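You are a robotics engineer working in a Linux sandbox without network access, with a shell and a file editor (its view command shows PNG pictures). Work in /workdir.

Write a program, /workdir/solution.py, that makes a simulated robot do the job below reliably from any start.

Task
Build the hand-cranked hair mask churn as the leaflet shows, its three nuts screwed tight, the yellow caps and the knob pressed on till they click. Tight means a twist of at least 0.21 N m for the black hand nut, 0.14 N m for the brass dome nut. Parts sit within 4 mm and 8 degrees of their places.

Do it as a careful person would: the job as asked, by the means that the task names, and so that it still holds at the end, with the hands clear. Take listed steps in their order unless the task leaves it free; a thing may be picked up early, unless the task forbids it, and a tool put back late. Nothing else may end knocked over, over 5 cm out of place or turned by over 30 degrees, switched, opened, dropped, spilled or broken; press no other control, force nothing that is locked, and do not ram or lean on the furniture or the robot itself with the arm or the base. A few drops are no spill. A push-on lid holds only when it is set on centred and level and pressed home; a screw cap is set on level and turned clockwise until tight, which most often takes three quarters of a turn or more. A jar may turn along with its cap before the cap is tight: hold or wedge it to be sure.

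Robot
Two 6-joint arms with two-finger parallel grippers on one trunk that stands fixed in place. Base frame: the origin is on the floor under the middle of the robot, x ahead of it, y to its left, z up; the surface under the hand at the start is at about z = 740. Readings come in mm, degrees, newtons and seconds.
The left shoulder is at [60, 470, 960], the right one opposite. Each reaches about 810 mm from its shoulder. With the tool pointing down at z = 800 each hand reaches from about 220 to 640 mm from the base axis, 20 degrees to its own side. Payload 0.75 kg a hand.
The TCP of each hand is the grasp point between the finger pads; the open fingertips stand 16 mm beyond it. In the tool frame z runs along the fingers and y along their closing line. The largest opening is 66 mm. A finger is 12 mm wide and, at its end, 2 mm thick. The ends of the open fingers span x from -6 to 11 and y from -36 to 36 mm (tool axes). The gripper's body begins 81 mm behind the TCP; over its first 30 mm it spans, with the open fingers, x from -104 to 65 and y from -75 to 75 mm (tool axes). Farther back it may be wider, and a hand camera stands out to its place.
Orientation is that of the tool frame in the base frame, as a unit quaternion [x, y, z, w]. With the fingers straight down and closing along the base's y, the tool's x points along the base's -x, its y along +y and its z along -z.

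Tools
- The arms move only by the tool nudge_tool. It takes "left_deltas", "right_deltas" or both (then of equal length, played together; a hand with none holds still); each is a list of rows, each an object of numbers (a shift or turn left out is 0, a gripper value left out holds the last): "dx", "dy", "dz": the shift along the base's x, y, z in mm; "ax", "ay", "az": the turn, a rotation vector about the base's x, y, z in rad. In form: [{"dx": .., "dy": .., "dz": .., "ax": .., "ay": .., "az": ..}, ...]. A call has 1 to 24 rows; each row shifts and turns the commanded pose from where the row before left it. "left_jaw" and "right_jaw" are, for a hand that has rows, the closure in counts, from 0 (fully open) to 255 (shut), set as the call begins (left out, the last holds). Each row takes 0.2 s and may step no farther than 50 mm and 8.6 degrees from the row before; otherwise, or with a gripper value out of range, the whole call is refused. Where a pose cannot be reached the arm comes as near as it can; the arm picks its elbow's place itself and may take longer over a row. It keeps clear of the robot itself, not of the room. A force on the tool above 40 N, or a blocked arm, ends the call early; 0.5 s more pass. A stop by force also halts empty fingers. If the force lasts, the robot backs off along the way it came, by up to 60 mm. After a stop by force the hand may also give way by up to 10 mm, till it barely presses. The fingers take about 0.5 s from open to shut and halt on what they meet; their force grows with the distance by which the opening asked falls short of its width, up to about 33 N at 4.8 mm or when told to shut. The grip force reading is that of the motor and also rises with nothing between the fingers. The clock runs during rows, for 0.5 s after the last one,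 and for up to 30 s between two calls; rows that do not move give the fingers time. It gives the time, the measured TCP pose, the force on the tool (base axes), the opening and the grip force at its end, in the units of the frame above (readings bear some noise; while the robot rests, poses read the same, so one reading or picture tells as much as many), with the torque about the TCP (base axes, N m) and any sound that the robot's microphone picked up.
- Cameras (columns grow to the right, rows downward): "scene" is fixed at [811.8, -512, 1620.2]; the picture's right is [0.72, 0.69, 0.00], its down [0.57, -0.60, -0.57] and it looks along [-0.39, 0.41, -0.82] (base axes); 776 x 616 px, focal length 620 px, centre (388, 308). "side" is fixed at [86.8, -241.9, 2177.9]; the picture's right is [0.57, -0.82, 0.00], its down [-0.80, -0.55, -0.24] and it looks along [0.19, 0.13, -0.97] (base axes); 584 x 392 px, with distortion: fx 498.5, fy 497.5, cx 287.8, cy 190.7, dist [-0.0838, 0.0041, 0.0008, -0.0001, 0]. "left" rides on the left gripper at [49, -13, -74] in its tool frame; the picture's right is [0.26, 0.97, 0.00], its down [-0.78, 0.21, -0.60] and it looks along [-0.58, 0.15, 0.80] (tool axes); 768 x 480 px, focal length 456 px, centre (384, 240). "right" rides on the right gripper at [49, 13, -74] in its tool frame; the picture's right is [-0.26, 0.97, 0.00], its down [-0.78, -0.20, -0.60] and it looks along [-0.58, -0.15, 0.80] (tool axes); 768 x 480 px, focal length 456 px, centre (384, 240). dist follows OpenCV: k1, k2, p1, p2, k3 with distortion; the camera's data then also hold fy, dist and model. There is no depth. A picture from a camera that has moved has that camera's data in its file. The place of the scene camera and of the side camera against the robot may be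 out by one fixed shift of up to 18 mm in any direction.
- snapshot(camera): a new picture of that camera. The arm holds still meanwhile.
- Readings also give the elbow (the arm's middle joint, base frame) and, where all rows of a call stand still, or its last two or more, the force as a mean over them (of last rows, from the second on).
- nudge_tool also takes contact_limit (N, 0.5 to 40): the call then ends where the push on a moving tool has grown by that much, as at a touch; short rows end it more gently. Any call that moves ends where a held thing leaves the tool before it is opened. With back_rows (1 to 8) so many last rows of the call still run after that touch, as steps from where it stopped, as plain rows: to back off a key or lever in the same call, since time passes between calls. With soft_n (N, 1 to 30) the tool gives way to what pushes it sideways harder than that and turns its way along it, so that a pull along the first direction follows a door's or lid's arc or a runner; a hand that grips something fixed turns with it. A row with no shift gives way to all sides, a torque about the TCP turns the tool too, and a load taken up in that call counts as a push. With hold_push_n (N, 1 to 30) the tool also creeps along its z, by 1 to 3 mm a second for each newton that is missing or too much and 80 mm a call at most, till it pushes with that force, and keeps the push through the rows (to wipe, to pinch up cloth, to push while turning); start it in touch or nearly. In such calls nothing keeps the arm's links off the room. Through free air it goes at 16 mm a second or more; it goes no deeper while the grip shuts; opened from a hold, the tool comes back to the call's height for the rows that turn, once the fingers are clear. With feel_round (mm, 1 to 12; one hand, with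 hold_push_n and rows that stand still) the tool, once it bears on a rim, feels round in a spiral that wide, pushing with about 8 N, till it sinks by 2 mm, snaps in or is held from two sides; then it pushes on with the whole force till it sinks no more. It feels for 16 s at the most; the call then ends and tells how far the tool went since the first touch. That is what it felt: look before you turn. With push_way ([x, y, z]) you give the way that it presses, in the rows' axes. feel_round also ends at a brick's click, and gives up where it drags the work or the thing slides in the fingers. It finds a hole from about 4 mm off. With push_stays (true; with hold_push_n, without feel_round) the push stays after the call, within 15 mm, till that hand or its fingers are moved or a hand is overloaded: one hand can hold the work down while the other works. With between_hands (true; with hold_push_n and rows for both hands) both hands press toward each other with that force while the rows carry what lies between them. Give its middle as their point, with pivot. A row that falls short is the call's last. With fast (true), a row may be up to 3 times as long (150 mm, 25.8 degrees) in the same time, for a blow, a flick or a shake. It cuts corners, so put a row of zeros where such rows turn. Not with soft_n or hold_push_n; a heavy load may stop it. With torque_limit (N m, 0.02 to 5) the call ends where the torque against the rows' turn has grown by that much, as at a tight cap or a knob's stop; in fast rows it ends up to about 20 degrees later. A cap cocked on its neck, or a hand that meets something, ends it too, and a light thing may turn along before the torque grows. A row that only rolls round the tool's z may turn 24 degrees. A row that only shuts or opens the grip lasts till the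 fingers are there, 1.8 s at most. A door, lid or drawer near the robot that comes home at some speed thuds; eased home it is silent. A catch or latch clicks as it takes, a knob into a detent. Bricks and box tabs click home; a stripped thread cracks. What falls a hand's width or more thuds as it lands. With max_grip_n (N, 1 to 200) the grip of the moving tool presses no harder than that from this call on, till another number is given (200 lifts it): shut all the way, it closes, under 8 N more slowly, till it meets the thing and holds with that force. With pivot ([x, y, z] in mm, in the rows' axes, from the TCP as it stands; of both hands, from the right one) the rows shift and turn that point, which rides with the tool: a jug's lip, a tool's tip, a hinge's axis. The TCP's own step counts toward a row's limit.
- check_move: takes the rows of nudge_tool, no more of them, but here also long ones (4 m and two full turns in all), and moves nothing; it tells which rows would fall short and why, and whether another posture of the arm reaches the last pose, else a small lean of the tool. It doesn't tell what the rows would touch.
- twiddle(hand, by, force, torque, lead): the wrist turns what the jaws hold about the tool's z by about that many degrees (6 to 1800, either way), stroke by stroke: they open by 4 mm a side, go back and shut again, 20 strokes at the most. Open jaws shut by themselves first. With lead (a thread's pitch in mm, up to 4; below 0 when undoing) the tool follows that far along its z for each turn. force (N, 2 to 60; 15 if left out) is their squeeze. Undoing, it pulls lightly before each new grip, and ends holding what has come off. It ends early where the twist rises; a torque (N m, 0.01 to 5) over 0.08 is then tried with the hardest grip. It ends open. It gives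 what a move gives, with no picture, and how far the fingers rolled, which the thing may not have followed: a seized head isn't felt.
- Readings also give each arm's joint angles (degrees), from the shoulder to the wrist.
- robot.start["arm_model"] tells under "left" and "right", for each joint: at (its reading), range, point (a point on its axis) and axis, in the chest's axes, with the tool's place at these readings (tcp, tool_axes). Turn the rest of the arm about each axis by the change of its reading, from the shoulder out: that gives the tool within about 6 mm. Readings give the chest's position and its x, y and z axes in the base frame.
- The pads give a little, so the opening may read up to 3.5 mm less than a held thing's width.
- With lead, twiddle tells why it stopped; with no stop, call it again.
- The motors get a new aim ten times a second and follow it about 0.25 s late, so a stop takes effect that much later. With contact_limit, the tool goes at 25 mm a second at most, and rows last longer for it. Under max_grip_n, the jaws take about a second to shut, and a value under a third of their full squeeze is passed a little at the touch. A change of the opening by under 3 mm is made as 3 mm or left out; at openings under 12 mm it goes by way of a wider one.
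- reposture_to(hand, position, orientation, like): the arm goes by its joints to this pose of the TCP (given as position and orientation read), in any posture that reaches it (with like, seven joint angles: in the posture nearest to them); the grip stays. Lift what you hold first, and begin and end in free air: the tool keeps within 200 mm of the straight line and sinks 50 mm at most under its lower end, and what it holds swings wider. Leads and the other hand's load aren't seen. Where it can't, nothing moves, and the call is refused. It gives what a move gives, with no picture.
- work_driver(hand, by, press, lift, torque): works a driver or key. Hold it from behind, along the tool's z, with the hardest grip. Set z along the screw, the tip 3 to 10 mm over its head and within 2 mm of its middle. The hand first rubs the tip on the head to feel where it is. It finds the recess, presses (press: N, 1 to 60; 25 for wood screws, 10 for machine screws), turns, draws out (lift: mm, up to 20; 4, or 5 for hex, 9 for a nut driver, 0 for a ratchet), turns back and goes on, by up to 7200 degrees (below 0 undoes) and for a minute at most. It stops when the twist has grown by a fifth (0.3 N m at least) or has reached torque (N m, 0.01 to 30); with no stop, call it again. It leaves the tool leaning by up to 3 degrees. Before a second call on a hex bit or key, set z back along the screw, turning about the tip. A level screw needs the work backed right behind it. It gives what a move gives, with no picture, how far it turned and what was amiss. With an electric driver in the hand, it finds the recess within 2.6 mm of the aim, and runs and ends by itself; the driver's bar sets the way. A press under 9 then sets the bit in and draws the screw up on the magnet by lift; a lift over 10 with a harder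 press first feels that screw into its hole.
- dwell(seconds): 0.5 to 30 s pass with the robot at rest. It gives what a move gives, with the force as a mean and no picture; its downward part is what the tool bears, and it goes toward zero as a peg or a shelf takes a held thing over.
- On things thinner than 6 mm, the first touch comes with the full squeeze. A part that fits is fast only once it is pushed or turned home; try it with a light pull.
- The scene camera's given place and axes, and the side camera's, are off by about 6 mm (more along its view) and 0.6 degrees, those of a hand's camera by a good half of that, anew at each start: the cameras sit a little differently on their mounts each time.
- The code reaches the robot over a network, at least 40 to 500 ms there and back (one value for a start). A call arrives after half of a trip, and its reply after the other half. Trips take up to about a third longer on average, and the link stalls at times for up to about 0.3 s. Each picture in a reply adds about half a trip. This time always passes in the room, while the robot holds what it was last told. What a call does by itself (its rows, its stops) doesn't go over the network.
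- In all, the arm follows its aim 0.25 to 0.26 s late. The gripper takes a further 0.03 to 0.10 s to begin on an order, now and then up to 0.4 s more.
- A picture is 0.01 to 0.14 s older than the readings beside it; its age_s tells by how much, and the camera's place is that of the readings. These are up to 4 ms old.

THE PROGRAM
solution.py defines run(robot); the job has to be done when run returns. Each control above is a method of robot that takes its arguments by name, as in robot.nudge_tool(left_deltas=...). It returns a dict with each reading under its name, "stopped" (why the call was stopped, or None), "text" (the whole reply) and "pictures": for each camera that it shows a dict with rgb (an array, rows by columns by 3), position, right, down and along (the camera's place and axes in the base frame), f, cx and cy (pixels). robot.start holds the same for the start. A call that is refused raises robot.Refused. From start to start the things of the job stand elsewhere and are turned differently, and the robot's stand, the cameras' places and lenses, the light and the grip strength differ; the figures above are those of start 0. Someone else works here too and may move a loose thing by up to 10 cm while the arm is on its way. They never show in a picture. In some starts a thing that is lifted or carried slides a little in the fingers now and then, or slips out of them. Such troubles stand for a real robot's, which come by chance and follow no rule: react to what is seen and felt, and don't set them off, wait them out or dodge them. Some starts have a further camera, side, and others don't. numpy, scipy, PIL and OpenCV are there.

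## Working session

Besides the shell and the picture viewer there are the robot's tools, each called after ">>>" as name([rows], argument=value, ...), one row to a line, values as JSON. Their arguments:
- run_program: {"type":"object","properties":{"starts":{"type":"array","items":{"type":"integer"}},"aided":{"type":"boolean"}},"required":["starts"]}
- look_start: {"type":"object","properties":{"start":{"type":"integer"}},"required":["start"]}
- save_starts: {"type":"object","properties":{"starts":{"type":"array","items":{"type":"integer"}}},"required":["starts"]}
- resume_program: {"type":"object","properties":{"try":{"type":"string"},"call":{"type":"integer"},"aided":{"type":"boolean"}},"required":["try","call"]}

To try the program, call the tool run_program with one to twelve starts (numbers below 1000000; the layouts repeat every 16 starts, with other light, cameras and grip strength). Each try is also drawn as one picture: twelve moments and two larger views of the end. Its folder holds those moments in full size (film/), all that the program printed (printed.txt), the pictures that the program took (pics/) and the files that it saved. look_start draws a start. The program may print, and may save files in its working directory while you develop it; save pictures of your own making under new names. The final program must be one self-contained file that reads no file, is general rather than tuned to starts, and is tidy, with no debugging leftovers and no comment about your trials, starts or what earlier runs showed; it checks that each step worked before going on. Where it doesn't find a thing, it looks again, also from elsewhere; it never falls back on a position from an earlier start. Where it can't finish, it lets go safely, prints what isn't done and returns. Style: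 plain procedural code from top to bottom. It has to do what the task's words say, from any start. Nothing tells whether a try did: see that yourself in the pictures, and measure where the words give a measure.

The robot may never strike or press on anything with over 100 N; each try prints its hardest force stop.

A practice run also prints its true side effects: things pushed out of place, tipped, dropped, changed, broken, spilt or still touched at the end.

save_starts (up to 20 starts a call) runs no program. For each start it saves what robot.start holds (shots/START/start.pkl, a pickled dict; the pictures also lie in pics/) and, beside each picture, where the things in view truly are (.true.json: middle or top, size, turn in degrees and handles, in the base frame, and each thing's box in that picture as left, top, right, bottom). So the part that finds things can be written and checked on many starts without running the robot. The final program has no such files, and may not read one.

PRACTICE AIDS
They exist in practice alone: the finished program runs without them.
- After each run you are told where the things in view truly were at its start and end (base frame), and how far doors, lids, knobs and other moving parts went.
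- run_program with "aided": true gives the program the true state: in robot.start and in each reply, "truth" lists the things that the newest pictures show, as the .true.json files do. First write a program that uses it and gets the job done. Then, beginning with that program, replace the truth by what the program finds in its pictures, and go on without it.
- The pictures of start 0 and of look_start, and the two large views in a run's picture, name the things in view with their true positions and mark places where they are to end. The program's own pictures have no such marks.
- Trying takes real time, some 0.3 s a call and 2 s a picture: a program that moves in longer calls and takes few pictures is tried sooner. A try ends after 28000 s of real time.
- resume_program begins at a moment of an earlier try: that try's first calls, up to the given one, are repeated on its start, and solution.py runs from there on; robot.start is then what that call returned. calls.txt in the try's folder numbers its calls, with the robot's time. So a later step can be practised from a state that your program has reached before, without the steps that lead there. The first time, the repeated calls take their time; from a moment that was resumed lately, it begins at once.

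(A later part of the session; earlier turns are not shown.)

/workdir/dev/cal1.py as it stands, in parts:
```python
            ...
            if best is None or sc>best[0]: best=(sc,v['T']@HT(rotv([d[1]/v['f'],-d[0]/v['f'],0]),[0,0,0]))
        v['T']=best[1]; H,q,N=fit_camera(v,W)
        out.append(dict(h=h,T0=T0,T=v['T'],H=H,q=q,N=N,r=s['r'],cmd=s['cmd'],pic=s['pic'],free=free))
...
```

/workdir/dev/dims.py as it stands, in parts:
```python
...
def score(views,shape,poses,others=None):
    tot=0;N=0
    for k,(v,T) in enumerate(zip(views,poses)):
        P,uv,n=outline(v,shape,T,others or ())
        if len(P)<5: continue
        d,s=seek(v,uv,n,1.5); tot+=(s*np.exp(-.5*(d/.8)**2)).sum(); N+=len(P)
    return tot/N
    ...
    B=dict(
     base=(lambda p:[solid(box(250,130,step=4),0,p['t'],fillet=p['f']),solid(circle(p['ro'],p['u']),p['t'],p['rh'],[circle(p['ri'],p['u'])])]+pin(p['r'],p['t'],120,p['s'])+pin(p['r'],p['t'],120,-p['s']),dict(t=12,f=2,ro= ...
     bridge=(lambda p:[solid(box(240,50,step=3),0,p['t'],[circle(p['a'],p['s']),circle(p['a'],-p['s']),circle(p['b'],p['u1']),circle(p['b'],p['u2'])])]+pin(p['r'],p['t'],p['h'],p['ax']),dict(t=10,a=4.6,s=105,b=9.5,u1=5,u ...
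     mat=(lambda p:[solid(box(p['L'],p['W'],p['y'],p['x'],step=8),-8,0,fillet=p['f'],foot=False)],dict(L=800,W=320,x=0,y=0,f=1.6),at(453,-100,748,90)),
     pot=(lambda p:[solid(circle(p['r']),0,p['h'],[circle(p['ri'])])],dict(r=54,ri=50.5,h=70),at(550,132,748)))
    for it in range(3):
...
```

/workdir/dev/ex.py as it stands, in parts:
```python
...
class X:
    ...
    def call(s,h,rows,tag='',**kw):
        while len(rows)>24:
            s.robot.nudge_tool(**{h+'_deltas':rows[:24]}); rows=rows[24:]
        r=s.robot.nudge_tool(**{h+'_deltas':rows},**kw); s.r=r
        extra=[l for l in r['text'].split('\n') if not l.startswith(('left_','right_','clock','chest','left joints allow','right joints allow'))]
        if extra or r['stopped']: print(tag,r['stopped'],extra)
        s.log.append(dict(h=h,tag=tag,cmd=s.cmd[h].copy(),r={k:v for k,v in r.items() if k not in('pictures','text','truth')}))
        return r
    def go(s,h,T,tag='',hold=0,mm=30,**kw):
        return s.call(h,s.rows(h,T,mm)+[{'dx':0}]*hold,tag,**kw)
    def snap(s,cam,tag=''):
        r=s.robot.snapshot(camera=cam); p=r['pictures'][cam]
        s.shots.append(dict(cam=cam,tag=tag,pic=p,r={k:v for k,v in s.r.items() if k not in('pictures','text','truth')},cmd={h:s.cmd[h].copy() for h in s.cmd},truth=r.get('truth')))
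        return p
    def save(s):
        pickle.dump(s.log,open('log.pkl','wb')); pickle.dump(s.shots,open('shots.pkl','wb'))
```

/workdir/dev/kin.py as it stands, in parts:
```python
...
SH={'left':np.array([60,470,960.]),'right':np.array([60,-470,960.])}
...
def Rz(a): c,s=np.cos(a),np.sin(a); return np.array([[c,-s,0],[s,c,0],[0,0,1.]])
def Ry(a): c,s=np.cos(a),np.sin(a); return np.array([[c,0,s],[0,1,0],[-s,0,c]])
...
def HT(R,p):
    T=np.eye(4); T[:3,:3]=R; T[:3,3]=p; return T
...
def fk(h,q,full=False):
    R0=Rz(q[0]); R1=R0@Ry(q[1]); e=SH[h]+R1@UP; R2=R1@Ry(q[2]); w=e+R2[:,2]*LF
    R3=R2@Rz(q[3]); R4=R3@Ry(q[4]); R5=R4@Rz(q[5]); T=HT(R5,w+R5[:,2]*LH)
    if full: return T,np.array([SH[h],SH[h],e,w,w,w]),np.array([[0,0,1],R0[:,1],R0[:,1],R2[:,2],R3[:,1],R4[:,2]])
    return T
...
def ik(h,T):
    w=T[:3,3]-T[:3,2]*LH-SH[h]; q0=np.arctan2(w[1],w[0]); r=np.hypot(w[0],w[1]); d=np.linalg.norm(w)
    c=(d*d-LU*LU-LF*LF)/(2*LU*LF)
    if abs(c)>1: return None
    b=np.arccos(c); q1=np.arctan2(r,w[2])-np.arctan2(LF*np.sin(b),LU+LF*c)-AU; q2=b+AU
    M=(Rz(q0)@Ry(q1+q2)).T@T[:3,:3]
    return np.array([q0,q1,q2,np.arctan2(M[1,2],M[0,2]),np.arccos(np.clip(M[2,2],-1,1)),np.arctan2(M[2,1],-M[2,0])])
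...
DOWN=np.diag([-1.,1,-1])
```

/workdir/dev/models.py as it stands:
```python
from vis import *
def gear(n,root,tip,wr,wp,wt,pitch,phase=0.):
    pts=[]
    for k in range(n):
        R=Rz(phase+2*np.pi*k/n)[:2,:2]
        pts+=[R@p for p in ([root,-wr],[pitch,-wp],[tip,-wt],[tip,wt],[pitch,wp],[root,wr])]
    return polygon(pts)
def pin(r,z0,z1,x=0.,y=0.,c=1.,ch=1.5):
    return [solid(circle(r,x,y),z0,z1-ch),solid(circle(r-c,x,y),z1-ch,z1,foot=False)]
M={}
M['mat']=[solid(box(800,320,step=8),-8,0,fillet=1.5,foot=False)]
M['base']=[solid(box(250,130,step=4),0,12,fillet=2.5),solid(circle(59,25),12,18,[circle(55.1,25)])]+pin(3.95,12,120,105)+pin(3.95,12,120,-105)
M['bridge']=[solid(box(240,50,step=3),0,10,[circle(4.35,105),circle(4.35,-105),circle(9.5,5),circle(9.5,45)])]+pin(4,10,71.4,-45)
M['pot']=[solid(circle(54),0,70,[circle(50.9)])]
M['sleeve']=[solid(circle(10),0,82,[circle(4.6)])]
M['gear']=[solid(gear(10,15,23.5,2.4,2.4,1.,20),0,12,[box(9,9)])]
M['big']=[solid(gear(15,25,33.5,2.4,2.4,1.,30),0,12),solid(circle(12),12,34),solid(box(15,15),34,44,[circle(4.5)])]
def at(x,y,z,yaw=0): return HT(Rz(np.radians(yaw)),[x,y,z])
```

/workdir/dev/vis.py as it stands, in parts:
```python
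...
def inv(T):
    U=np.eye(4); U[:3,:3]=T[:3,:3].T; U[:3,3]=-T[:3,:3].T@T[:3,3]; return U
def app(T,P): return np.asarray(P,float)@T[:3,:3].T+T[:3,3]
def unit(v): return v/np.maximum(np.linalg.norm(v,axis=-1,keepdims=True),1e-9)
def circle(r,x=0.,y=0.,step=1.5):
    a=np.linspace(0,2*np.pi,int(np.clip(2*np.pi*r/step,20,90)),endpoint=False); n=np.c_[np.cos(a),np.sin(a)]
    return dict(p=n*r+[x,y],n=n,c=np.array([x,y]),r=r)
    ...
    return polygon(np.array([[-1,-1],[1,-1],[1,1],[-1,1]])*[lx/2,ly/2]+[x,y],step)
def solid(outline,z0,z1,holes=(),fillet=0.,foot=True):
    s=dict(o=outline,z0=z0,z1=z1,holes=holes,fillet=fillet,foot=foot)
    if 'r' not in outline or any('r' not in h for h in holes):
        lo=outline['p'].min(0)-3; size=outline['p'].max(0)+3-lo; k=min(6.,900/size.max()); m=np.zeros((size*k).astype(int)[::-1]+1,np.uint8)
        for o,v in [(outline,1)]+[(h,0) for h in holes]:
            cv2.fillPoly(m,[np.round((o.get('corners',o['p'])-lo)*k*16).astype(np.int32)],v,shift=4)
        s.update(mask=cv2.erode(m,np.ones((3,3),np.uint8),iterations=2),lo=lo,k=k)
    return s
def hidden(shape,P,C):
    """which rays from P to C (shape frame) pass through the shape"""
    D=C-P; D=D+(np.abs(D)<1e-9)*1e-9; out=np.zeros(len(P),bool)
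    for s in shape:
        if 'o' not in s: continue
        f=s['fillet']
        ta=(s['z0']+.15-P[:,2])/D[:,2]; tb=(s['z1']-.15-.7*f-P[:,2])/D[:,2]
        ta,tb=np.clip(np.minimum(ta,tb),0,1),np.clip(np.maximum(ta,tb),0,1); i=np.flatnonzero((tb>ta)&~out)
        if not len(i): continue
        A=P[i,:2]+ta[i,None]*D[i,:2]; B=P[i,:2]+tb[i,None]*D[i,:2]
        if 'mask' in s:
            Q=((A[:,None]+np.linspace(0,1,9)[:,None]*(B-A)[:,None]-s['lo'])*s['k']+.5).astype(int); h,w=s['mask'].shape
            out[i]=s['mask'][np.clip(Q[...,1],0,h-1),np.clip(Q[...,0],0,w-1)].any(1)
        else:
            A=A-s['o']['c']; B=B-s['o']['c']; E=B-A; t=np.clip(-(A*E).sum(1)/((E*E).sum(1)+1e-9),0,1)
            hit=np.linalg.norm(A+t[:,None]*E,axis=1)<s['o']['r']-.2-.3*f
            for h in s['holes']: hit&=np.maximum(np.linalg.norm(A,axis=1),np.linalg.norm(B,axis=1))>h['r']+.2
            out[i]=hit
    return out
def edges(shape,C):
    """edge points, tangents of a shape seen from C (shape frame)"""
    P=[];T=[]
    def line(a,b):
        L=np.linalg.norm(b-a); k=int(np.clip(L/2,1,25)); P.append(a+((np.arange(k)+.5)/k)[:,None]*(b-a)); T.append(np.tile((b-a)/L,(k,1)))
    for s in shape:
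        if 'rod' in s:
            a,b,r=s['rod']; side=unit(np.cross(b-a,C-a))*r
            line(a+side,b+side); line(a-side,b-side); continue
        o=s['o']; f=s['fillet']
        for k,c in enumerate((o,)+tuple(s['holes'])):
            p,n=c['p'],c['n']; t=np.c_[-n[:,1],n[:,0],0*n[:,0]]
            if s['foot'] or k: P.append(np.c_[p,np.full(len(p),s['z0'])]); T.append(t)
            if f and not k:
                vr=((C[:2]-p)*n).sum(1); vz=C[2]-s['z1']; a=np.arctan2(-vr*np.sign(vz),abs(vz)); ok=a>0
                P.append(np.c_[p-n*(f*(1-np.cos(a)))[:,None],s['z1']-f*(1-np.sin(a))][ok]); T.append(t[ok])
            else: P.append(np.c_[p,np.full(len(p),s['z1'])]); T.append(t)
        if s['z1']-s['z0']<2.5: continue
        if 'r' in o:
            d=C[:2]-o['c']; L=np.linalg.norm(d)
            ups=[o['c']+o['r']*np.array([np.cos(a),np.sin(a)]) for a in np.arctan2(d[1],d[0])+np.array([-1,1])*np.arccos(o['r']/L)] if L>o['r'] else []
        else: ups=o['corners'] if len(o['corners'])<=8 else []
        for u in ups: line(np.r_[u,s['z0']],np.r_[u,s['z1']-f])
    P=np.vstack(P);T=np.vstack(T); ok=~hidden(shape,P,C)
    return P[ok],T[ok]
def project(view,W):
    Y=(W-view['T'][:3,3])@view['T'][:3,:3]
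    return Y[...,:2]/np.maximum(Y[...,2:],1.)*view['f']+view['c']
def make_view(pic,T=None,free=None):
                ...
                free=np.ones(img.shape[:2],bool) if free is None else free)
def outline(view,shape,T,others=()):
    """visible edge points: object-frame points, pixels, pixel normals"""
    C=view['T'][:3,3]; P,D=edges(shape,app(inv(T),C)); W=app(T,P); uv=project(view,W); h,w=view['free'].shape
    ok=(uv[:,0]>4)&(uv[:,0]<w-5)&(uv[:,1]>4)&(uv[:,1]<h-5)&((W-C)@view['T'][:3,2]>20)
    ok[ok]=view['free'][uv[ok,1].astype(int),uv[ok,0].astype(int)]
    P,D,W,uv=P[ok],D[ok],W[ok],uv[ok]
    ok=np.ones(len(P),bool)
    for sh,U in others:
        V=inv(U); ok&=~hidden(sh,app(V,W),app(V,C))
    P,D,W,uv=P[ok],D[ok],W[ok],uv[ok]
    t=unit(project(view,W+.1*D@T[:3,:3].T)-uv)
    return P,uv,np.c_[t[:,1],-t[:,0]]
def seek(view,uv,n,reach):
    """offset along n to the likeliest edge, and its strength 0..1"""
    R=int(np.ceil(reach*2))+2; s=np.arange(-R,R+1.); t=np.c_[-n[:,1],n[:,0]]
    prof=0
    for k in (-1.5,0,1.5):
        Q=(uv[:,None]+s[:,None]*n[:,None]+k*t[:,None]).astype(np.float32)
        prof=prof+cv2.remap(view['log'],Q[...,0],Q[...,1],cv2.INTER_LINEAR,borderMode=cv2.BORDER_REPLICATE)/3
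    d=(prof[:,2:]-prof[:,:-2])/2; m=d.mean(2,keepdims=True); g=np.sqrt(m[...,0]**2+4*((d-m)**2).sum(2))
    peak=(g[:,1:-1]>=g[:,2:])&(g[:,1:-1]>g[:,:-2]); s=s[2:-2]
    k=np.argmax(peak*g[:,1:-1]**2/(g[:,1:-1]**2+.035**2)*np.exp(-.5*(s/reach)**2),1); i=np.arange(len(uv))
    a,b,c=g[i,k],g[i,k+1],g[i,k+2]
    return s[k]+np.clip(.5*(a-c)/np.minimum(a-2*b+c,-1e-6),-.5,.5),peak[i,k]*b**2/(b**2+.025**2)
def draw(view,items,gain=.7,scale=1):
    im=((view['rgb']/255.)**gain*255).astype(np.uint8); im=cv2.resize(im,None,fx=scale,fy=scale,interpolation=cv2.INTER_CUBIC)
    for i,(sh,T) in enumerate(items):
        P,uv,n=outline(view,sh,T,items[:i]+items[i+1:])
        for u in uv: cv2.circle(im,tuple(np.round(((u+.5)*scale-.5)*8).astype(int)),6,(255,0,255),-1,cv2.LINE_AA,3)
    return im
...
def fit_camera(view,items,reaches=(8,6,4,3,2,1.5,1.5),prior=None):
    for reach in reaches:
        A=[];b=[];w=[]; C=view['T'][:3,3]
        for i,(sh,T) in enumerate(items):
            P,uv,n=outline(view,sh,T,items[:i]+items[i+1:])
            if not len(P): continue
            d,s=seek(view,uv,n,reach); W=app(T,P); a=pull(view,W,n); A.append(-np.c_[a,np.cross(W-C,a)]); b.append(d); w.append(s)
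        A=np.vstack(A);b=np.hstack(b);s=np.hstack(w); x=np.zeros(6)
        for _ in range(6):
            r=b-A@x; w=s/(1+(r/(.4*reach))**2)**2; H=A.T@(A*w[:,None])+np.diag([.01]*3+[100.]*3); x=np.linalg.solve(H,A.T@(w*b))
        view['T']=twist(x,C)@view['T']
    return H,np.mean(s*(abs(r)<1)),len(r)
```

View /tmp/a.png

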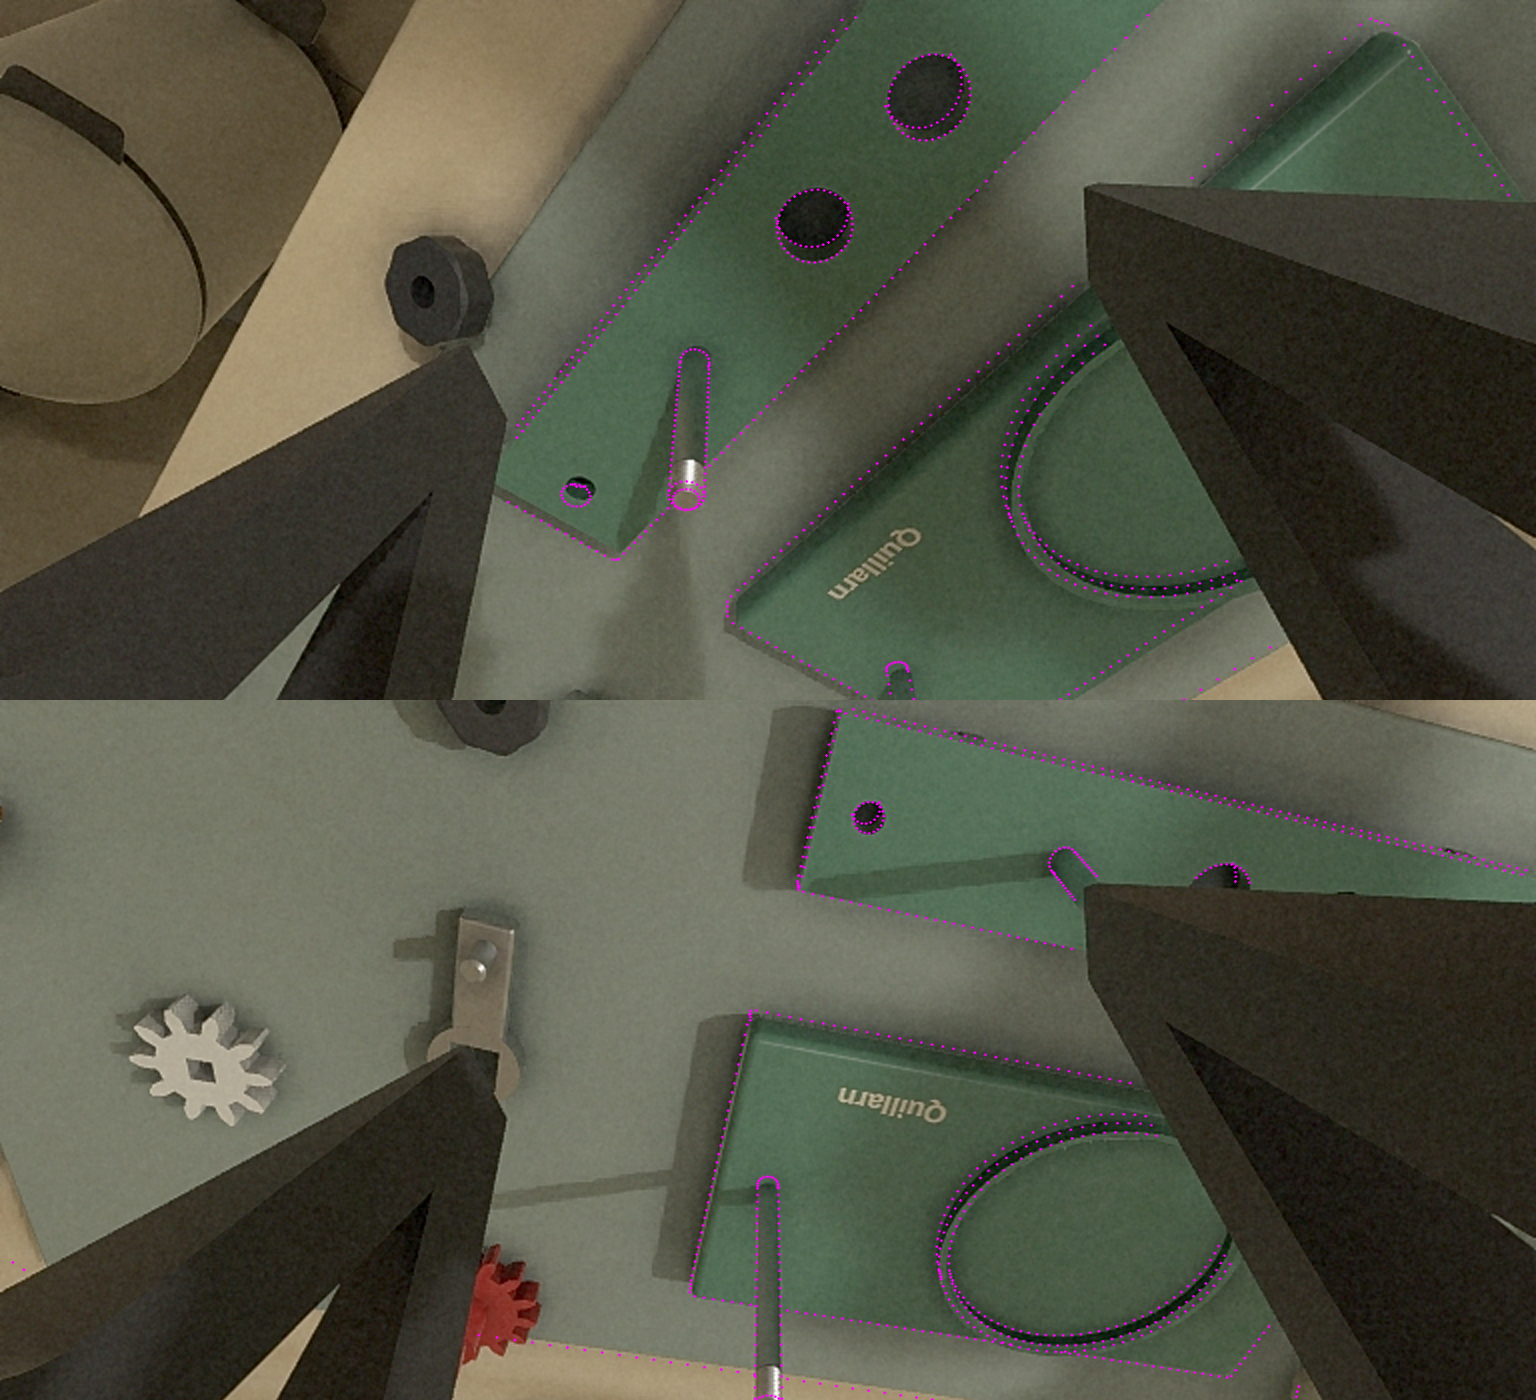

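```bash
cd /workdir; python3 - <<'EOF'
s=open('dev/vis.py').read()
s=s.replace("""def solid(outline,z0,z1,holes=(),fillet=0.,foot=True):
    s=dict(o=outline,z0=z0,z1=z1,holes=holes,fillet=fillet,foot=foot)""","""def solid(outline,z0,z1,holes=(),fillet=0.,foot=0.,tint=(0,0,0)):
    s=dict(o=outline,z0=z0,z1=z1,holes=holes,fillet=fillet,foot=foot,tint=np.array(tint,float))""")
s=s.replace("ta=(s['z0']+.15-P[:,2])","ta=(s['z0']+.15+.7*(s['foot'] or 0)-P[:,2])")
a=s.index("def edges("); b=s.index("def project(")
s=s[:a]+'''def edges(shape,C):
    """visible edge points of a shape seen from C (shape frame): rows of point, tangent, outward direction, tint"""
    rows=[]
    def line(a,b,out,tint):
        L=np.linalg.norm(b-a); k=int(np.clip(L/2,1,25)); rows.append(np.c_[a+((np.arange(k)+.5)/k)[:,None]*(b-a),np.tile(np.r_[(b-a)/L,out,tint],(k,1))])
    def rim(c,z,up,f,tint):
        p,n=c['p'],c['n']; vr=((C[:2]-p)*n).sum(1); vz=(C[2]-z)*up; a=np.arctan2(-vr*np.sign(vz),abs(vz)); o=np.zeros(len(p))
        r=np.c_[p-n*(f*(1-np.cos(a)))[:,None],z-up*f*(1-np.sin(a)),-n[:,1],n[:,0],o,n,o+up,(a>0)[:,None]*tint]
        rows.append(r[a>0] if f else r)
    for s in shape:
        if 'rod' in s:
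            a,b,r=s['rod']; side=unit(np.cross(b-a,C-a))*r
            line(a+side,b+side,side,np.zeros(3)); line(a-side,b-side,-side,np.zeros(3)); continue
        o=s['o']; rim(o,s['z1'],1,s['fillet'],s['tint'])
        if s['foot'] is not None: rim(o,s['z0'],-1,s['foot'],s['tint'])
        for h in s['holes']: rim(h,s['z1'],1,0,np.zeros(3)); rim(h,s['z0'],-1,0,np.zeros(3))
        lo,hi=s['z0']+(s['foot'] or 0),s['z1']-s['fillet']
        if hi-lo<2.5: continue
        if 'r' in o:
            d=C[:2]-o['c']; L=np.linalg.norm(d)
            if L>o['r']:
                for a in np.arctan2(d[1],d[0])+np.array([-1,1])*np.arccos(o['r']/L):
                    n=np.array([np.cos(a),np.sin(a)]); line(np.r_[o['c']+o['r']*n,lo],np.r_[o['c']+o['r']*n,hi],np.r_[n,0],s['tint'])
        elif len(o['corners'])<=8 and not s['fillet']:
            for u in o['corners']: line(np.r_[u,lo],np.r_[u,hi],np.r_[u,0],np.zeros(3))
    rows=np.vstack(rows)
    return rows[~hidden(shape,rows[:,:3],C)]
'''+s[b:]
a=s.index("def outline("); b=s.index("def draw(")
s=s[:a]+'''def outline(view,shape,T,others=()):
    """visible edge points: object-frame points, pixels, pixel normals, tints"""
    C=view['T'][:3,3]; E=edges(shape,app(inv(T),C)); W=app(T,E[:,:3]); uv=project(view,W); h,w=view['free'].shape
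    ok=(uv[:,0]>4)&(uv[:,0]<w-5)&(uv[:,1]>4)&(uv[:,1]<h-5)&((W-C)@view['T'][:3,2]>20)
    ok[ok]=view['free'][uv[ok,1].astype(int),uv[ok,0].astype(int)]
    for sh,U in others:
        V=inv(U); ok[ok]=~hidden(sh,app(V,W[ok]),app(V,C))
    E,W,uv=E[ok],W[ok],uv[ok]
    t=unit(project(view,W+.1*E[:,3:6]@T[:3,:3].T)-uv); n=np.c_[t[:,1],-t[:,0]]
    n*=np.where(((project(view,W+.1*E[:,6:9]@T[:3,:3].T)-uv)*n).sum(1)<0,-1,1)[:,None]
    return E[:,:3],uv,n,E[:,9:]
def response(view,uv,n,tint,R):
    """edge strength along each normal, at -R..R pixels"""
    s=np.arange(-R-1,R+2.); t=np.c_[-n[:,1],n[:,0]]; prof=0
    for k in (-1.5,0,1.5):
        Q=(uv[:,None]+s[:,None]*n[:,None]+k*t[:,None]).astype(np.float32)
        prof=prof+cv2.remap(view['log'],Q[...,0],Q[...,1],cv2.INTER_LINEAR,borderMode=cv2.BORDER_REPLICATE)/3
    d=(prof[:,2:]-prof[:,:-2])/2; m=d.mean(2,keepdims=True); g=np.sqrt(m[...,0]**2+4*((d-m)**2).sum(2))
    return np.where(tint.any(1)[:,None],np.maximum(-(d*tint[:,None]).sum(2),0),g)
def seek(view,uv,n,tint,reach):
    """offset along n to the likeliest edge, and its strength 0..1"""
    R=int(np.ceil(reach*2))+1; g=response(view,uv,n,tint,R); s=np.arange(1-R,R)
    peak=(g[:,1:-1]>=g[:,2:])&(g[:,1:-1]>g[:,:-2])
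    k=np.argmax(peak*g[:,1:-1]**2/(g[:,1:-1]**2+.05**2)*np.exp(-.5*(s/reach)**2),1); i=np.arange(len(uv))
    a,b,c=g[i,k],g[i,k+1],g[i,k+2]
    return s[k]+np.clip(.5*(a-c)/np.minimum(a-2*b+c,-1e-6),-.5,.5),peak[i,k]*b**2/(b**2+.03**2)
'''+s[b:]
s=s.replace("P,uv,n=outline","P,uv,n,tint=outline").replace("seek(view,uv,n,reach); W","seek(view,uv,n,tint,reach); s=s*(.4+.6*tint.any(1)); W")
open('dev/vis.py','w').write(s)
s=open('dev/models.py').read()
s=s.replace("foot=False","foot=None")
s=s.replace("M={}","GREEN=(-1.6,1.6,0); GREY=(-1.8,.4,1.4); BLACK=(-.33,-.33,-.33)\nM={}")
s=s.replace("fillet=1.5,foot=None)","fillet=1.5,foot=1.5,tint=GREY)").replace("0,12,fillet=2.5)","0,12,fillet=2.5,foot=2.5,tint=GREEN)").replace("circle(9.5,45)])","circle(9.5,45)],tint=GREEN)").replace("[circle(4.6)])]","[circle(4.6)],tint=BLACK)]")
open('dev/models.py','w').write(s)
s=open('dev/dims.py').read()
s=s.replace("P,uv,n=outline","P,uv,n,tint=outline").replace("seek(v,uv,n,1.5)","seek(v,uv,n,tint,1.5)")
s=s.replace("fillet=p['f']),solid(circle(p['ro']","fillet=p['f'],foot=p['g'],tint=GREEN),solid(circle(p['ro']").replace("dict(t=12,f=2,","dict(t=12,f=2.6,g=2.6,").replace("circle(p['b'],p['u2'])])","circle(p['b'],p['u2'])],tint=GREEN)").replace("foot=False)","foot=p['f'],tint=GREY)")
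open('dev/dims.py','w').write(s)
s=open('dev/cal1.py').read()
s=s.replace("fit_camera(v,W)","fit_camera(v,W,(12,12,8,8,6,6,4,3,2,1.5,1.5))")
open('dev/cal1.py','w').write(s)
EOF
export OMP_NUM_THREADS=1 OPENBLAS_NUM_THREADS=1; python3 dev/cal1.py 006_start16 >/dev/null & python3 dev/cal1.py 006_start0 >/dev/null; wait; python3 dev/cal2.py | grep -v base; python3 dev/dims.py | tail -5
```

```text
006_start0 right off mad [  2.86   1.27   5.05   0.46   0.93   0.16]
006_start0 right off+grav mad [  2.55   1.43   4.31   0.44   0.70   0.16]
006_start0 right off+grav+dir mad [  2.54   1.32   4.37   0.46   0.74   0.18]
006_start0 right off+grav+dir+gain mad [  3.20   1.29   4.19   0.44   0.81   0.20]
    off [ -0.10   1.91  -1.69  -0.06  -2.16   1.41] cam [ -1.88   0.29  -1.74] [  0.09   0.13   0.04] grav [ -0.28   0.63   0.37  -1.22] 
    dir [ -0.04  -0.04   0.05  -0.05   0.08  -0.06] gain% [ -0.42   4.50   0.19  -0.34  -0.84   0.06]
006_start0 left off mad [  2.70   1.37   2.47   0.40   0.51   0.18]
006_start0 left off+grav mad [  2.53   1.43   2.40   0.42   0.59   0.18]
006_start0 left off+grav+dir mad [  2.48   1.50   2.29   0.39   0.58   0.23]
006_start0 left off+grav+dir+gain mad [  2.30   1.44   2.38   0.39   0.61   0.23]
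    off [  0.17   0.20  -0.03  -0.73  -0.47  -1.64] cam [  4.63   1.22  -8.30] [  0.01   0.11  -0.09] grav [  0.12  -0.05  -0.33   0.06] 
    dir [ -0.09   0.00  -0.01   0.02  -0.01   0.01] gain% [ -0.33  -1.23   0.40   0.75   0.90  -0.21]
006_start16 right off mad [  4.27   1.22   4.75   0.56   0.91   0.13]
006_start16 right off+grav mad [  3.92   1.21   3.57   0.49   0.84   0.15]
006_start16 right off+grav+dir mad [  4.56   1.18   3.67   0.53   0.84   0.16]
006_start16 right off+grav+dir+gain mad [  3.51   1.13   3.46   0.54   0.89   0.19]
    off [ -0.04   1.13  -1.78  -0.17  -2.04   1.16] cam [  0.18   2.60  -3.36] [  0.01   0.70   0.02] grav [ -0.10   0.49   0.33  -0.89] 
    dir [ -0.06   0.04   0.04   0.03   0.06  -0.00] gain% [ -1.21   1.98  -0.37  -0.25  -1.97  -0.25]
006_start16 left off mad [  3.72   1.61   2.29   0.45   0.71   0.14]
006_start16 left off+grav mad [  3.64   1.63   2.24   0.45   0.76   0.13]
006_start16 left off+grav+dir mad [  3.78   1.12   2.20   0.41   0.85   0.19]
006_start16 left off+grav+dir+gain mad [  3.86   1.08   2.35   0.39   0.83   0.15]
    off [  0.23  -0.04   0.36  -0.91   0.01  -1.77] cam [  2.69   2.14  -7.59] [  0.05  -0.31  -0.10] grav [  0.16  -0.31  -0.38   0.40] 
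    dir [ -0.08   0.09   0.05   0.03  -0.07  -0.01] gain% [ -0.89  -1.49   0.73   0.24   1.27  -0.41]
base {'t': 13.55, 'f': 4.87, 'g': 4.57, 'ro': 58.64, 'ri': 55.31, 'rh': 18.61, 'u': 24.73, 'r': 3.79, 's': 105.0} 0.533
bridge {'t': 8.61, 'a': 4.33, 's': 105.25, 'b': 9.54, 'u1': 5.34, 'u2': 45.32, 'r': 3.96, 'ax': -45.17, 'h': 70.61} 0.603
mat {'L': 798.18, 'W': 319.58, 'x': -0.24, 'y': -0.71, 'f': 2.39} 0.263
pot {'r': 54.07, 'ri': 51.17, 'h': 67.75} 0.556
0.3589161794677526
```

```bash
cd /workdir; cat > solution.py <<'EOF'
import sys; sys.path.insert(0,'/workdir/dev')
from ex import *
def run(robot):
    x=X(robot)
    def jgo(h,T,**kw):
        q0=ik(h,x.cmd[h]); q=ik(h,T); n=int(np.ceil(np.abs(np.degrees(q-q0)*[2,2,2,1,1,1]).max()/7))+1; rows=[]
        for k in range(1,n+1): rows+=x.rows(h,fk(h,q0+(q-q0)*k/n),mm=45)
        x.call(h,rows+[{'dx':0}],**kw)
    x.go('left',HT(DOWN,[350,330,1020]))
    tg={'right':[('base',480,-235,795,70),('bridge',350,-215,795,85),('crank',440,-325,795,75),('big',570,-345,795,55),('nut',342,-325,790,80),('knob',400,-490,790,60),('cap',430,-525,780,30),('dome',289,-400,790,80),('gear',465,-420,790,40)],
        'left':[('bush',285,105,790,-50),('bush2',288,210,785,-85),('paddle',385,130,830,-30),('paddletop',400,125,870,-30),('bar',540,400,785,-30),('lying',400,420,790,-60)]}
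    for h in ('right','left'):
        for n,a,b,c,yaw in tg[h]:
            R=Rz(np.radians(yaw))@Ry(-np.radians(42))@DOWN
            U=x.cmd[h].copy(); U[2,3]=930; x.go(h,U); jgo(h,HT(R,[a,b,930]))
            x.go(h,HT(R,[a,b,c]),hold=1); x.snap(h,n)
        U=x.cmd[h].copy(); U[2,3]=1000; x.go(h,U)
        jgo(h,HT(DOWN,[330,SH[h][1]*.8,1020]))
    # right gripper seen by the left camera
    jgo('left',HT(Rz(-1.5)@Ry(-np.radians(55))@DOWN,[330,40,1000]))
    for yaw in (0,90,180):
        jgo('right',HT(Rz(np.radians(yaw))@DOWN,[330,-130,970]),right_jaw=160); x.snap('left',f'g{yaw}')
    x.save()
EOF
```

```text
(no output)
```

>>> run_program(starts=[16])

```text
start 16: the program ran to its end; ended at 136 s after 73 calls; force stops 1, the hardest at 40 N; side effects: none; picture: runs/007_start16/film.png
truly, at the start (base frame, mm): churn base middle [493.0, -90.0, 808.0], turned -90.0 degrees; enamel pot middle [550.0, 132.0, 783.0], turned -90.0 degrees; pivot bar middle [575.0, 382.0, 760.0], turned -171.0 degrees; wire paddle middle [428.0, 110.0, 800.0], turned -90.0 degrees; black sleeve middle [408.0, 260.0, 789.0], turned -90.0 degrees; brass bush middle [301.0, 92.0, 755.0], turned -146.0 degrees; small gear middle [595.0, -396.0, 754.0], turned 134.0 degrees; wire paddle middle [416.0, 389.0, 753.0], turned -169.0 degrees; black sleeve middle [343.0, 260.0, 789.0], turned -90.0 degrees; brass bush middle [288.0, 185.0, 751.0], turned -28.0 degrees; small gear middle [486.0, -400.0, 754.0], turned -90.0 degrees; green bridge middle [353.0, -90.0, 791.0], turned -90.0 degrees; steel collar middle [291.0, -276.0, 749.0], turned 91.0 degrees; big gear middle [590.0, -310.0, 770.0], turned 84.0 degrees; crank arm middle [446.0, -306.0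, 761.0], turned 177.0 degrees; yellow shaft cap middle [447.0, -510.0, 747.0], turned -101.0 degrees
truly, at the end (base frame, mm): churn base middle [493.0, -90.0, 808.0], turned -90.0 degrees; enamel pot middle [550.0, 132.0, 783.0], turned -90.0 degrees; pivot bar middle [575.0, 382.0, 760.0], turned -171.0 degrees; wire paddle middle [428.0, 110.0, 800.0], turned -90.0 degrees; black sleeve middle [408.0, 260.0, 789.0], turned -90.0 degrees; brass bush middle [301.0, 92.0, 755.0], turned -146.0 degrees; small gear middle [595.0, -396.0, 754.0], turned 134.0 degrees; wire paddle middle [416.0, 389.0, 753.0], turned -169.0 degrees; black sleeve middle [343.0, 260.0, 789.0], turned -88.0 degrees; brass bush middle [288.0, 185.0, 751.0], turned -28.0 degrees; small gear middle [486.0, -400.0, 754.0], turned -90.0 degrees; green bridge middle [353.0, -90.0, 791.0], turned -90.0 degrees; steel collar middle [291.0, -276.0, 749.0], turned 91.0 degrees; big gear middle [590.0, -310.0, 770.0], turned 84.0 degrees; crank arm middle [446.0, -306.0, 761.0], turned 177.0 degrees; yellow shaft cap middle [447.0, -510.0, 747.0], turned -101.0 degrees
 stopped in row 6 (left hand): the force on the tool passed its limit at 40 N (the readings are from after the stop); the commanded pose is now the measured one ['stops so far: 1, the hardest at 40 N', 'stopped in row 6 (left hand): the force on the tool passed its limit at 40 N (the readings are from after the stop); the commanded pose is now the measured one']
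 None ['stops so far: 1, the hardest at 40 N']
 None ['stops so far: 1, the hardest at 40 N']
 None ['stops so far: 1, the hardest at 40 N']
 None ['stops so far: 1, the hardest at 40 N']
 None ['stops so far: 1, the hardest at 40 N']
 None ['stops so far: 1, the hardest at 40 N']
 None ['stops so far: 1, the hardest at 40 N']
 None ['stops so far: 1, the hardest at 40 N']
 None ['stops so far: 1, the hardest at 40 N']
 None ['stops so far: 1, the hardest at 40 N']
 None ['stops so far: 1, the hardest at 40 N']
 None ['stops so far: 1, the hardest at 40 N']
 None ['stops so far: 1, the hardest at 40 N']
 None ['stops so far: 1, the hardest at 40 N']
 None ['stops so far: 1, the hardest at 40 N']
 None ['stops so far: 1, the hardest at 40 N']
 None ['stops so far: 1, the hardest at 40 N']
 None ['stops so far: 1, the hardest at 40 N']
```

```bash
cd /workdir; cat > dev/shs.py <<'EOF'
import sys, pickle, numpy as np
from PIL import Image, ImageDraw
def sheet(S,idx,out,box=(200,0,570,300),sc=1.0,cols=4,g=.7):
    w=int((box[2]-box[0])*sc); h=int((box[3]-box[1])*sc); idx=list(idx)
    W=Image.new('RGB',(w*cols,h*((len(idx)+cols-1)//cols)))
    for k,i in enumerate(idx):
        a=(S[i]['pic']['rgb']/255.)**g
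        im=Image.fromarray((a*255).astype('uint8')).crop(box).resize((w,h),Image.LANCZOS).rotate(180)
        ImageDraw.Draw(im).text((3,3),f"{i} {S[i]['tag']}",fill=(255,255,0))
        W.paste(im,((k%cols)*w,(k//cols)*h))
    W.save(out)
def load(run): return pickle.load(open(f'/workdir/runs/{run}/shots.pkl','rb'))
EOF
python3 -c "
import sys; sys.path.insert(0,'dev')
from shs import *
S=load('007_start16'); sheet(S,[0,1,2,3,4,5,6,7,8,9,10,11],'/tmp/a.png',box=(160,0,610,270),sc=1.1,cols=3); sheet(S,[12,15,16,17],'/tmp/b.png',box=(0,0,768,480),cols=2,g=.55,sc=.9)"
```

```text
(no output)
```

View /tmp/a.png

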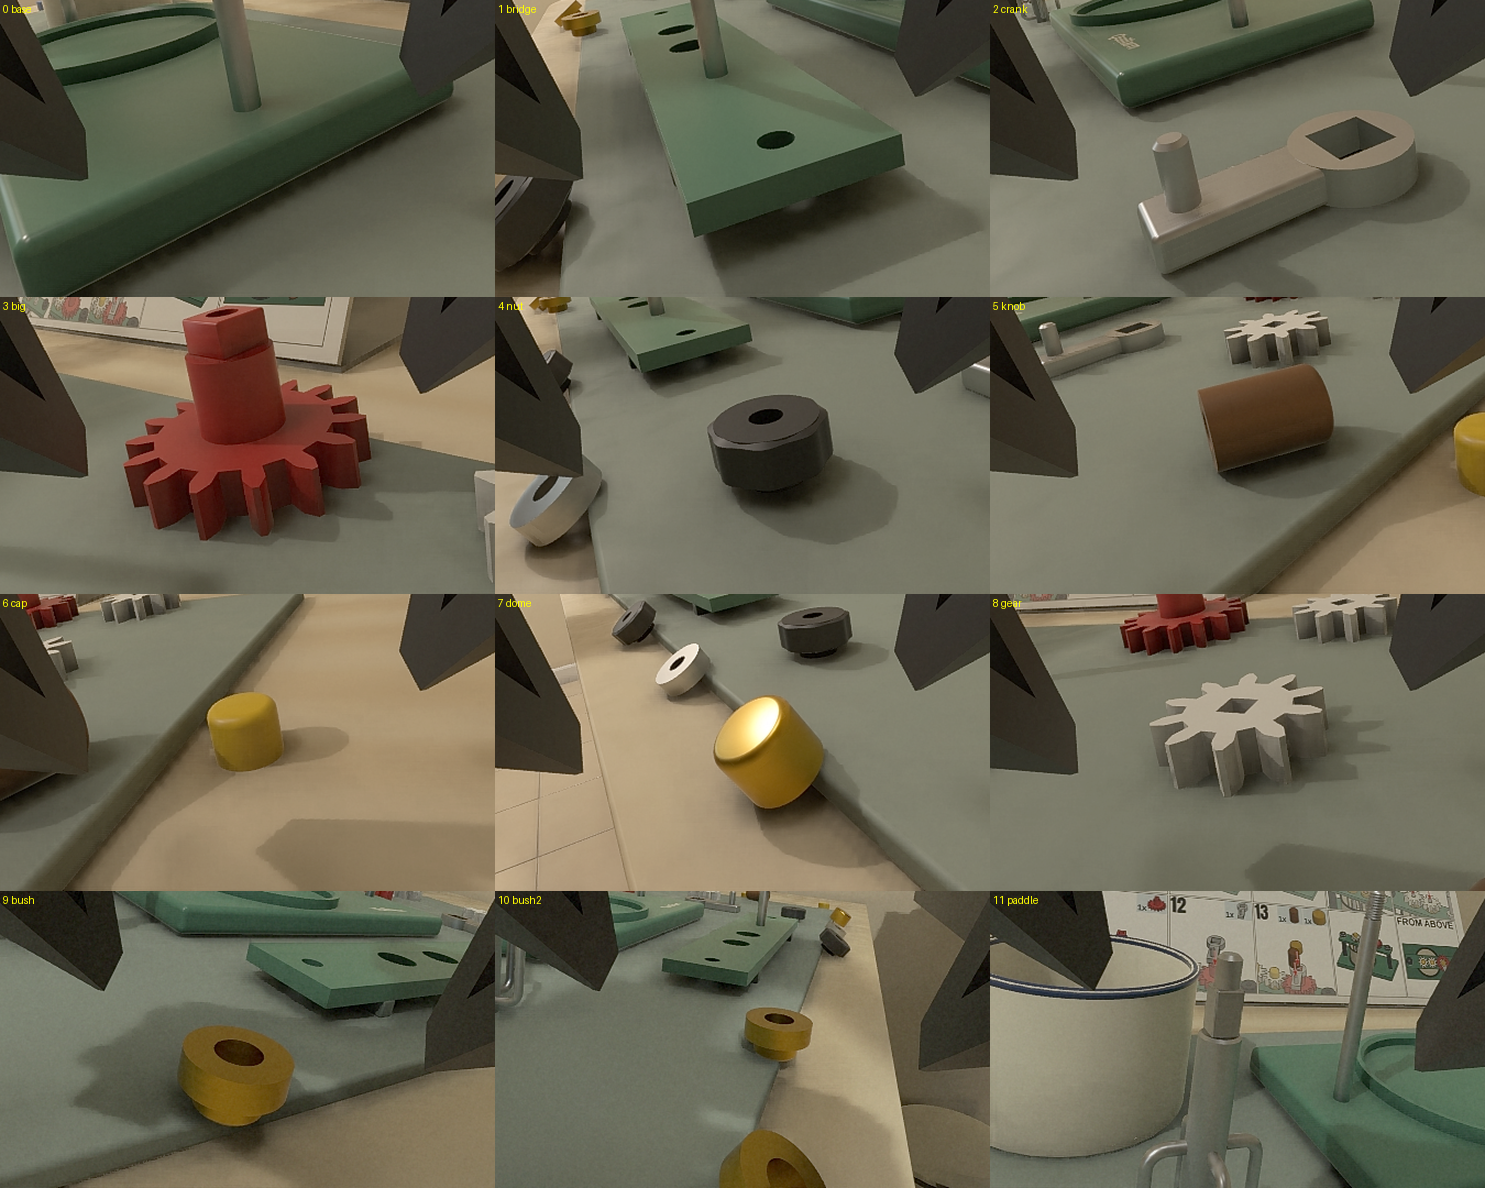

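View /tmp/b.png

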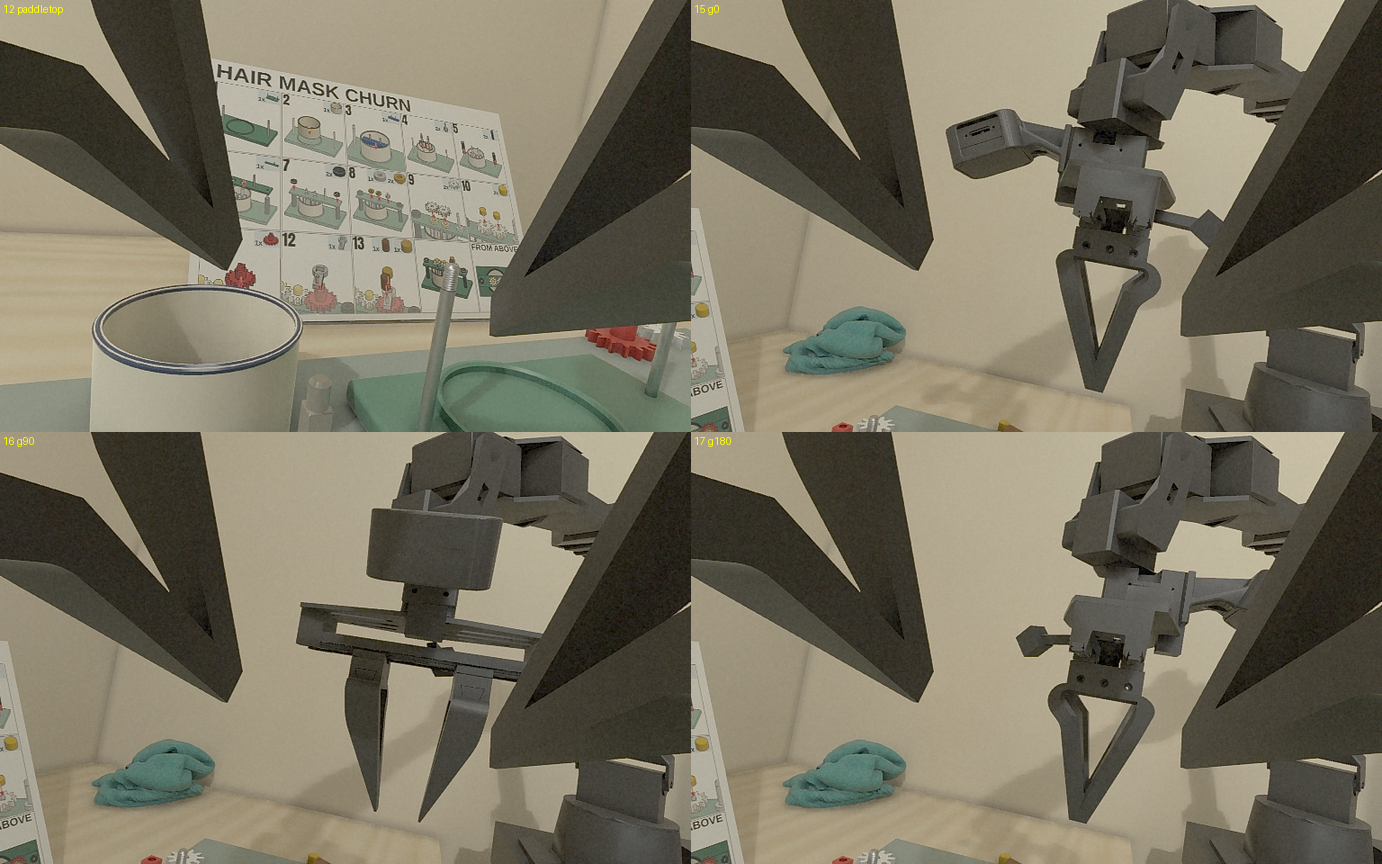

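```bash
cd /workdir; python3 - <<'EOF'
s=open('dev/models.py').read()
s=s.replace("0,12,fillet=2.5,foot=2.5,tint=GREEN),solid(circle(59,25),12,18,[circle(55.1,25)])]+pin(3.95,12,120,105)+pin(3.95,12,120,-105)","0,14,fillet=3.5,foot=3.5,tint=GREEN),solid(circle(58.7,25),14,20,[circle(55,25)])]+pin(3.95,14,120,105)+pin(3.95,14,120,-105)")
s=s.replace("step=3),0,10,","step=3),0,8,").replace("pin(4,10,71.4,-45)","pin(4,8,71,-45)")
s=s.replace("M['pot']=[solid(circle(54),0,70,[circle(50.9)])]","M['pot']=[solid(circle(54),0,70,[circle(51)],fillet=1.5,foot=2)]")
open('dev/models.py','w').write(s)
s=open('dev/dims.py').read()
s=s.replace("dict(t=12,f=2.6,g=2.6,ro=59,ri=55,rh=18,","dict(t=14,f=3.5,g=3.5,ro=58.7,ri=55,rh=20,").replace("dict(t=10,a=4.6,","dict(t=8,a=4.35,").replace("[circle(p['ri'])])],dict(r=54,ri=50.5,h=70)","[circle(p['ri'])],fillet=1.5,foot=2)],dict(r=54,ri=51,h=70)")
open('dev/dims.py','w').write(s)
EOF
export OMP_NUM_THREADS=1 OPENBLAS_NUM_THREADS=1; python3 dev/cal1.py 006_start16 >/dev/null & python3 dev/cal1.py 006_start0 >/dev/null; wait; python3 dev/cal2.py | grep -v base; python3 dev/dims.py | tail -5
```

```text
006_start0 right off mad [  1.51   1.00   2.42   0.26   0.32   0.11]
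006_start0 right off+grav mad [  1.47   1.03   2.16   0.31   0.30   0.11]
006_start0 right off+grav+dir mad [  1.44   1.00   1.97   0.28   0.32   0.12]
006_start0 right off+grav+dir+gain mad [  1.20   0.93   1.66   0.22   0.25   0.12]
    off [  0.30   2.71  -0.38  -0.44  -2.45   1.87] cam [ -1.95  -0.87   0.11] [  0.00   0.13   0.09] grav [ -0.47   0.39   0.25  -1.27] 
    dir [ -0.00   0.03   0.04  -0.01   0.05   0.02] gain% [ -0.43   3.64  -0.99  -0.54  -2.26  -0.11]
006_start0 left off mad [  1.24   0.82   0.59   0.19   0.23   0.12]
006_start0 left off+grav mad [  1.31   0.86   0.68   0.17   0.24   0.12]
006_start0 left off+grav+dir mad [  1.37   0.67   0.79   0.18   0.24   0.11]
006_start0 left off+grav+dir+gain mad [  1.30   0.78   0.71   0.17   0.24   0.10]
    off [  0.32  -0.80   1.56  -0.91  -0.71  -1.51] cam [  2.14   0.93  -3.78] [ -0.12   0.63  -0.08] grav [  0.12  -0.31  -0.10   0.01] 
    dir [ -0.03   0.03   0.01   0.01  -0.01   0.01] gain% [  0.30  -0.80  -0.02   0.58   0.36  -0.09]
006_start16 right off mad [  1.22   0.91   2.31   0.29   0.34   0.15]
006_start16 right off+grav mad [  1.22   1.02   2.08   0.32   0.26   0.16]
006_start16 right off+grav+dir mad [  1.25   0.98   2.02   0.32   0.26   0.16]
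006_start16 right off+grav+dir+gain mad [  1.07   1.08   1.58   0.29   0.25   0.15]
    off [  0.36   2.63  -1.13  -0.44  -2.27   1.59] cam [ -0.61   1.53  -0.84] [ -0.06   0.46   0.04] grav [ -0.39   0.46   0.41  -1.20] 
    dir [  0.01   0.03   0.03   0.01   0.06   0.04] gain% [ -0.75   3.07  -0.52  -0.37  -1.86  -0.23]
006_start16 left off mad [  1.44   1.04   1.09   0.23   0.33   0.10]
006_start16 left off+grav mad [  1.39   1.01   1.12   0.22   0.29   0.10]
006_start16 left off+grav+dir mad [  1.49   0.89   1.14   0.24   0.32   0.09]
006_start16 left off+grav+dir+gain mad [  1.21   0.96   1.09   0.24   0.30   0.11]
    off [  0.10  -0.07  -0.09  -1.00  -0.49  -1.86] cam [  2.50   2.84  -6.32] [  0.10   0.09  -0.11] grav [  0.10  -0.04  -0.07   0.65] 
    dir [  0.01   0.03   0.04   0.04   0.01   0.04] gain% [ -0.62  -0.17   1.03   0.69   1.65  -0.24]
base {'t': 15.13, 'f': 4.94, 'g': 5.64, 'ro': 58.77, 'ri': 54.88, 'rh': 20.5, 'u': 24.82, 'r': 3.78, 's': 105.07} 0.616
bridge {'t': 7.32, 'a': 4.29, 's': 104.9, 'b': 9.45, 'u1': 5.03, 'u2': 44.98, 'r': 3.94, 'ax': -45.03, 'h': 70.72} 0.748
mat {'L': 800.2, 'W': 320.41, 'x': -0.08, 'y': 1.47, 'f': 1.94} 0.292
pot {'r': 54.13, 'ri': 51.21, 'h': 68.25} 0.606
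0.41072588513605296
```

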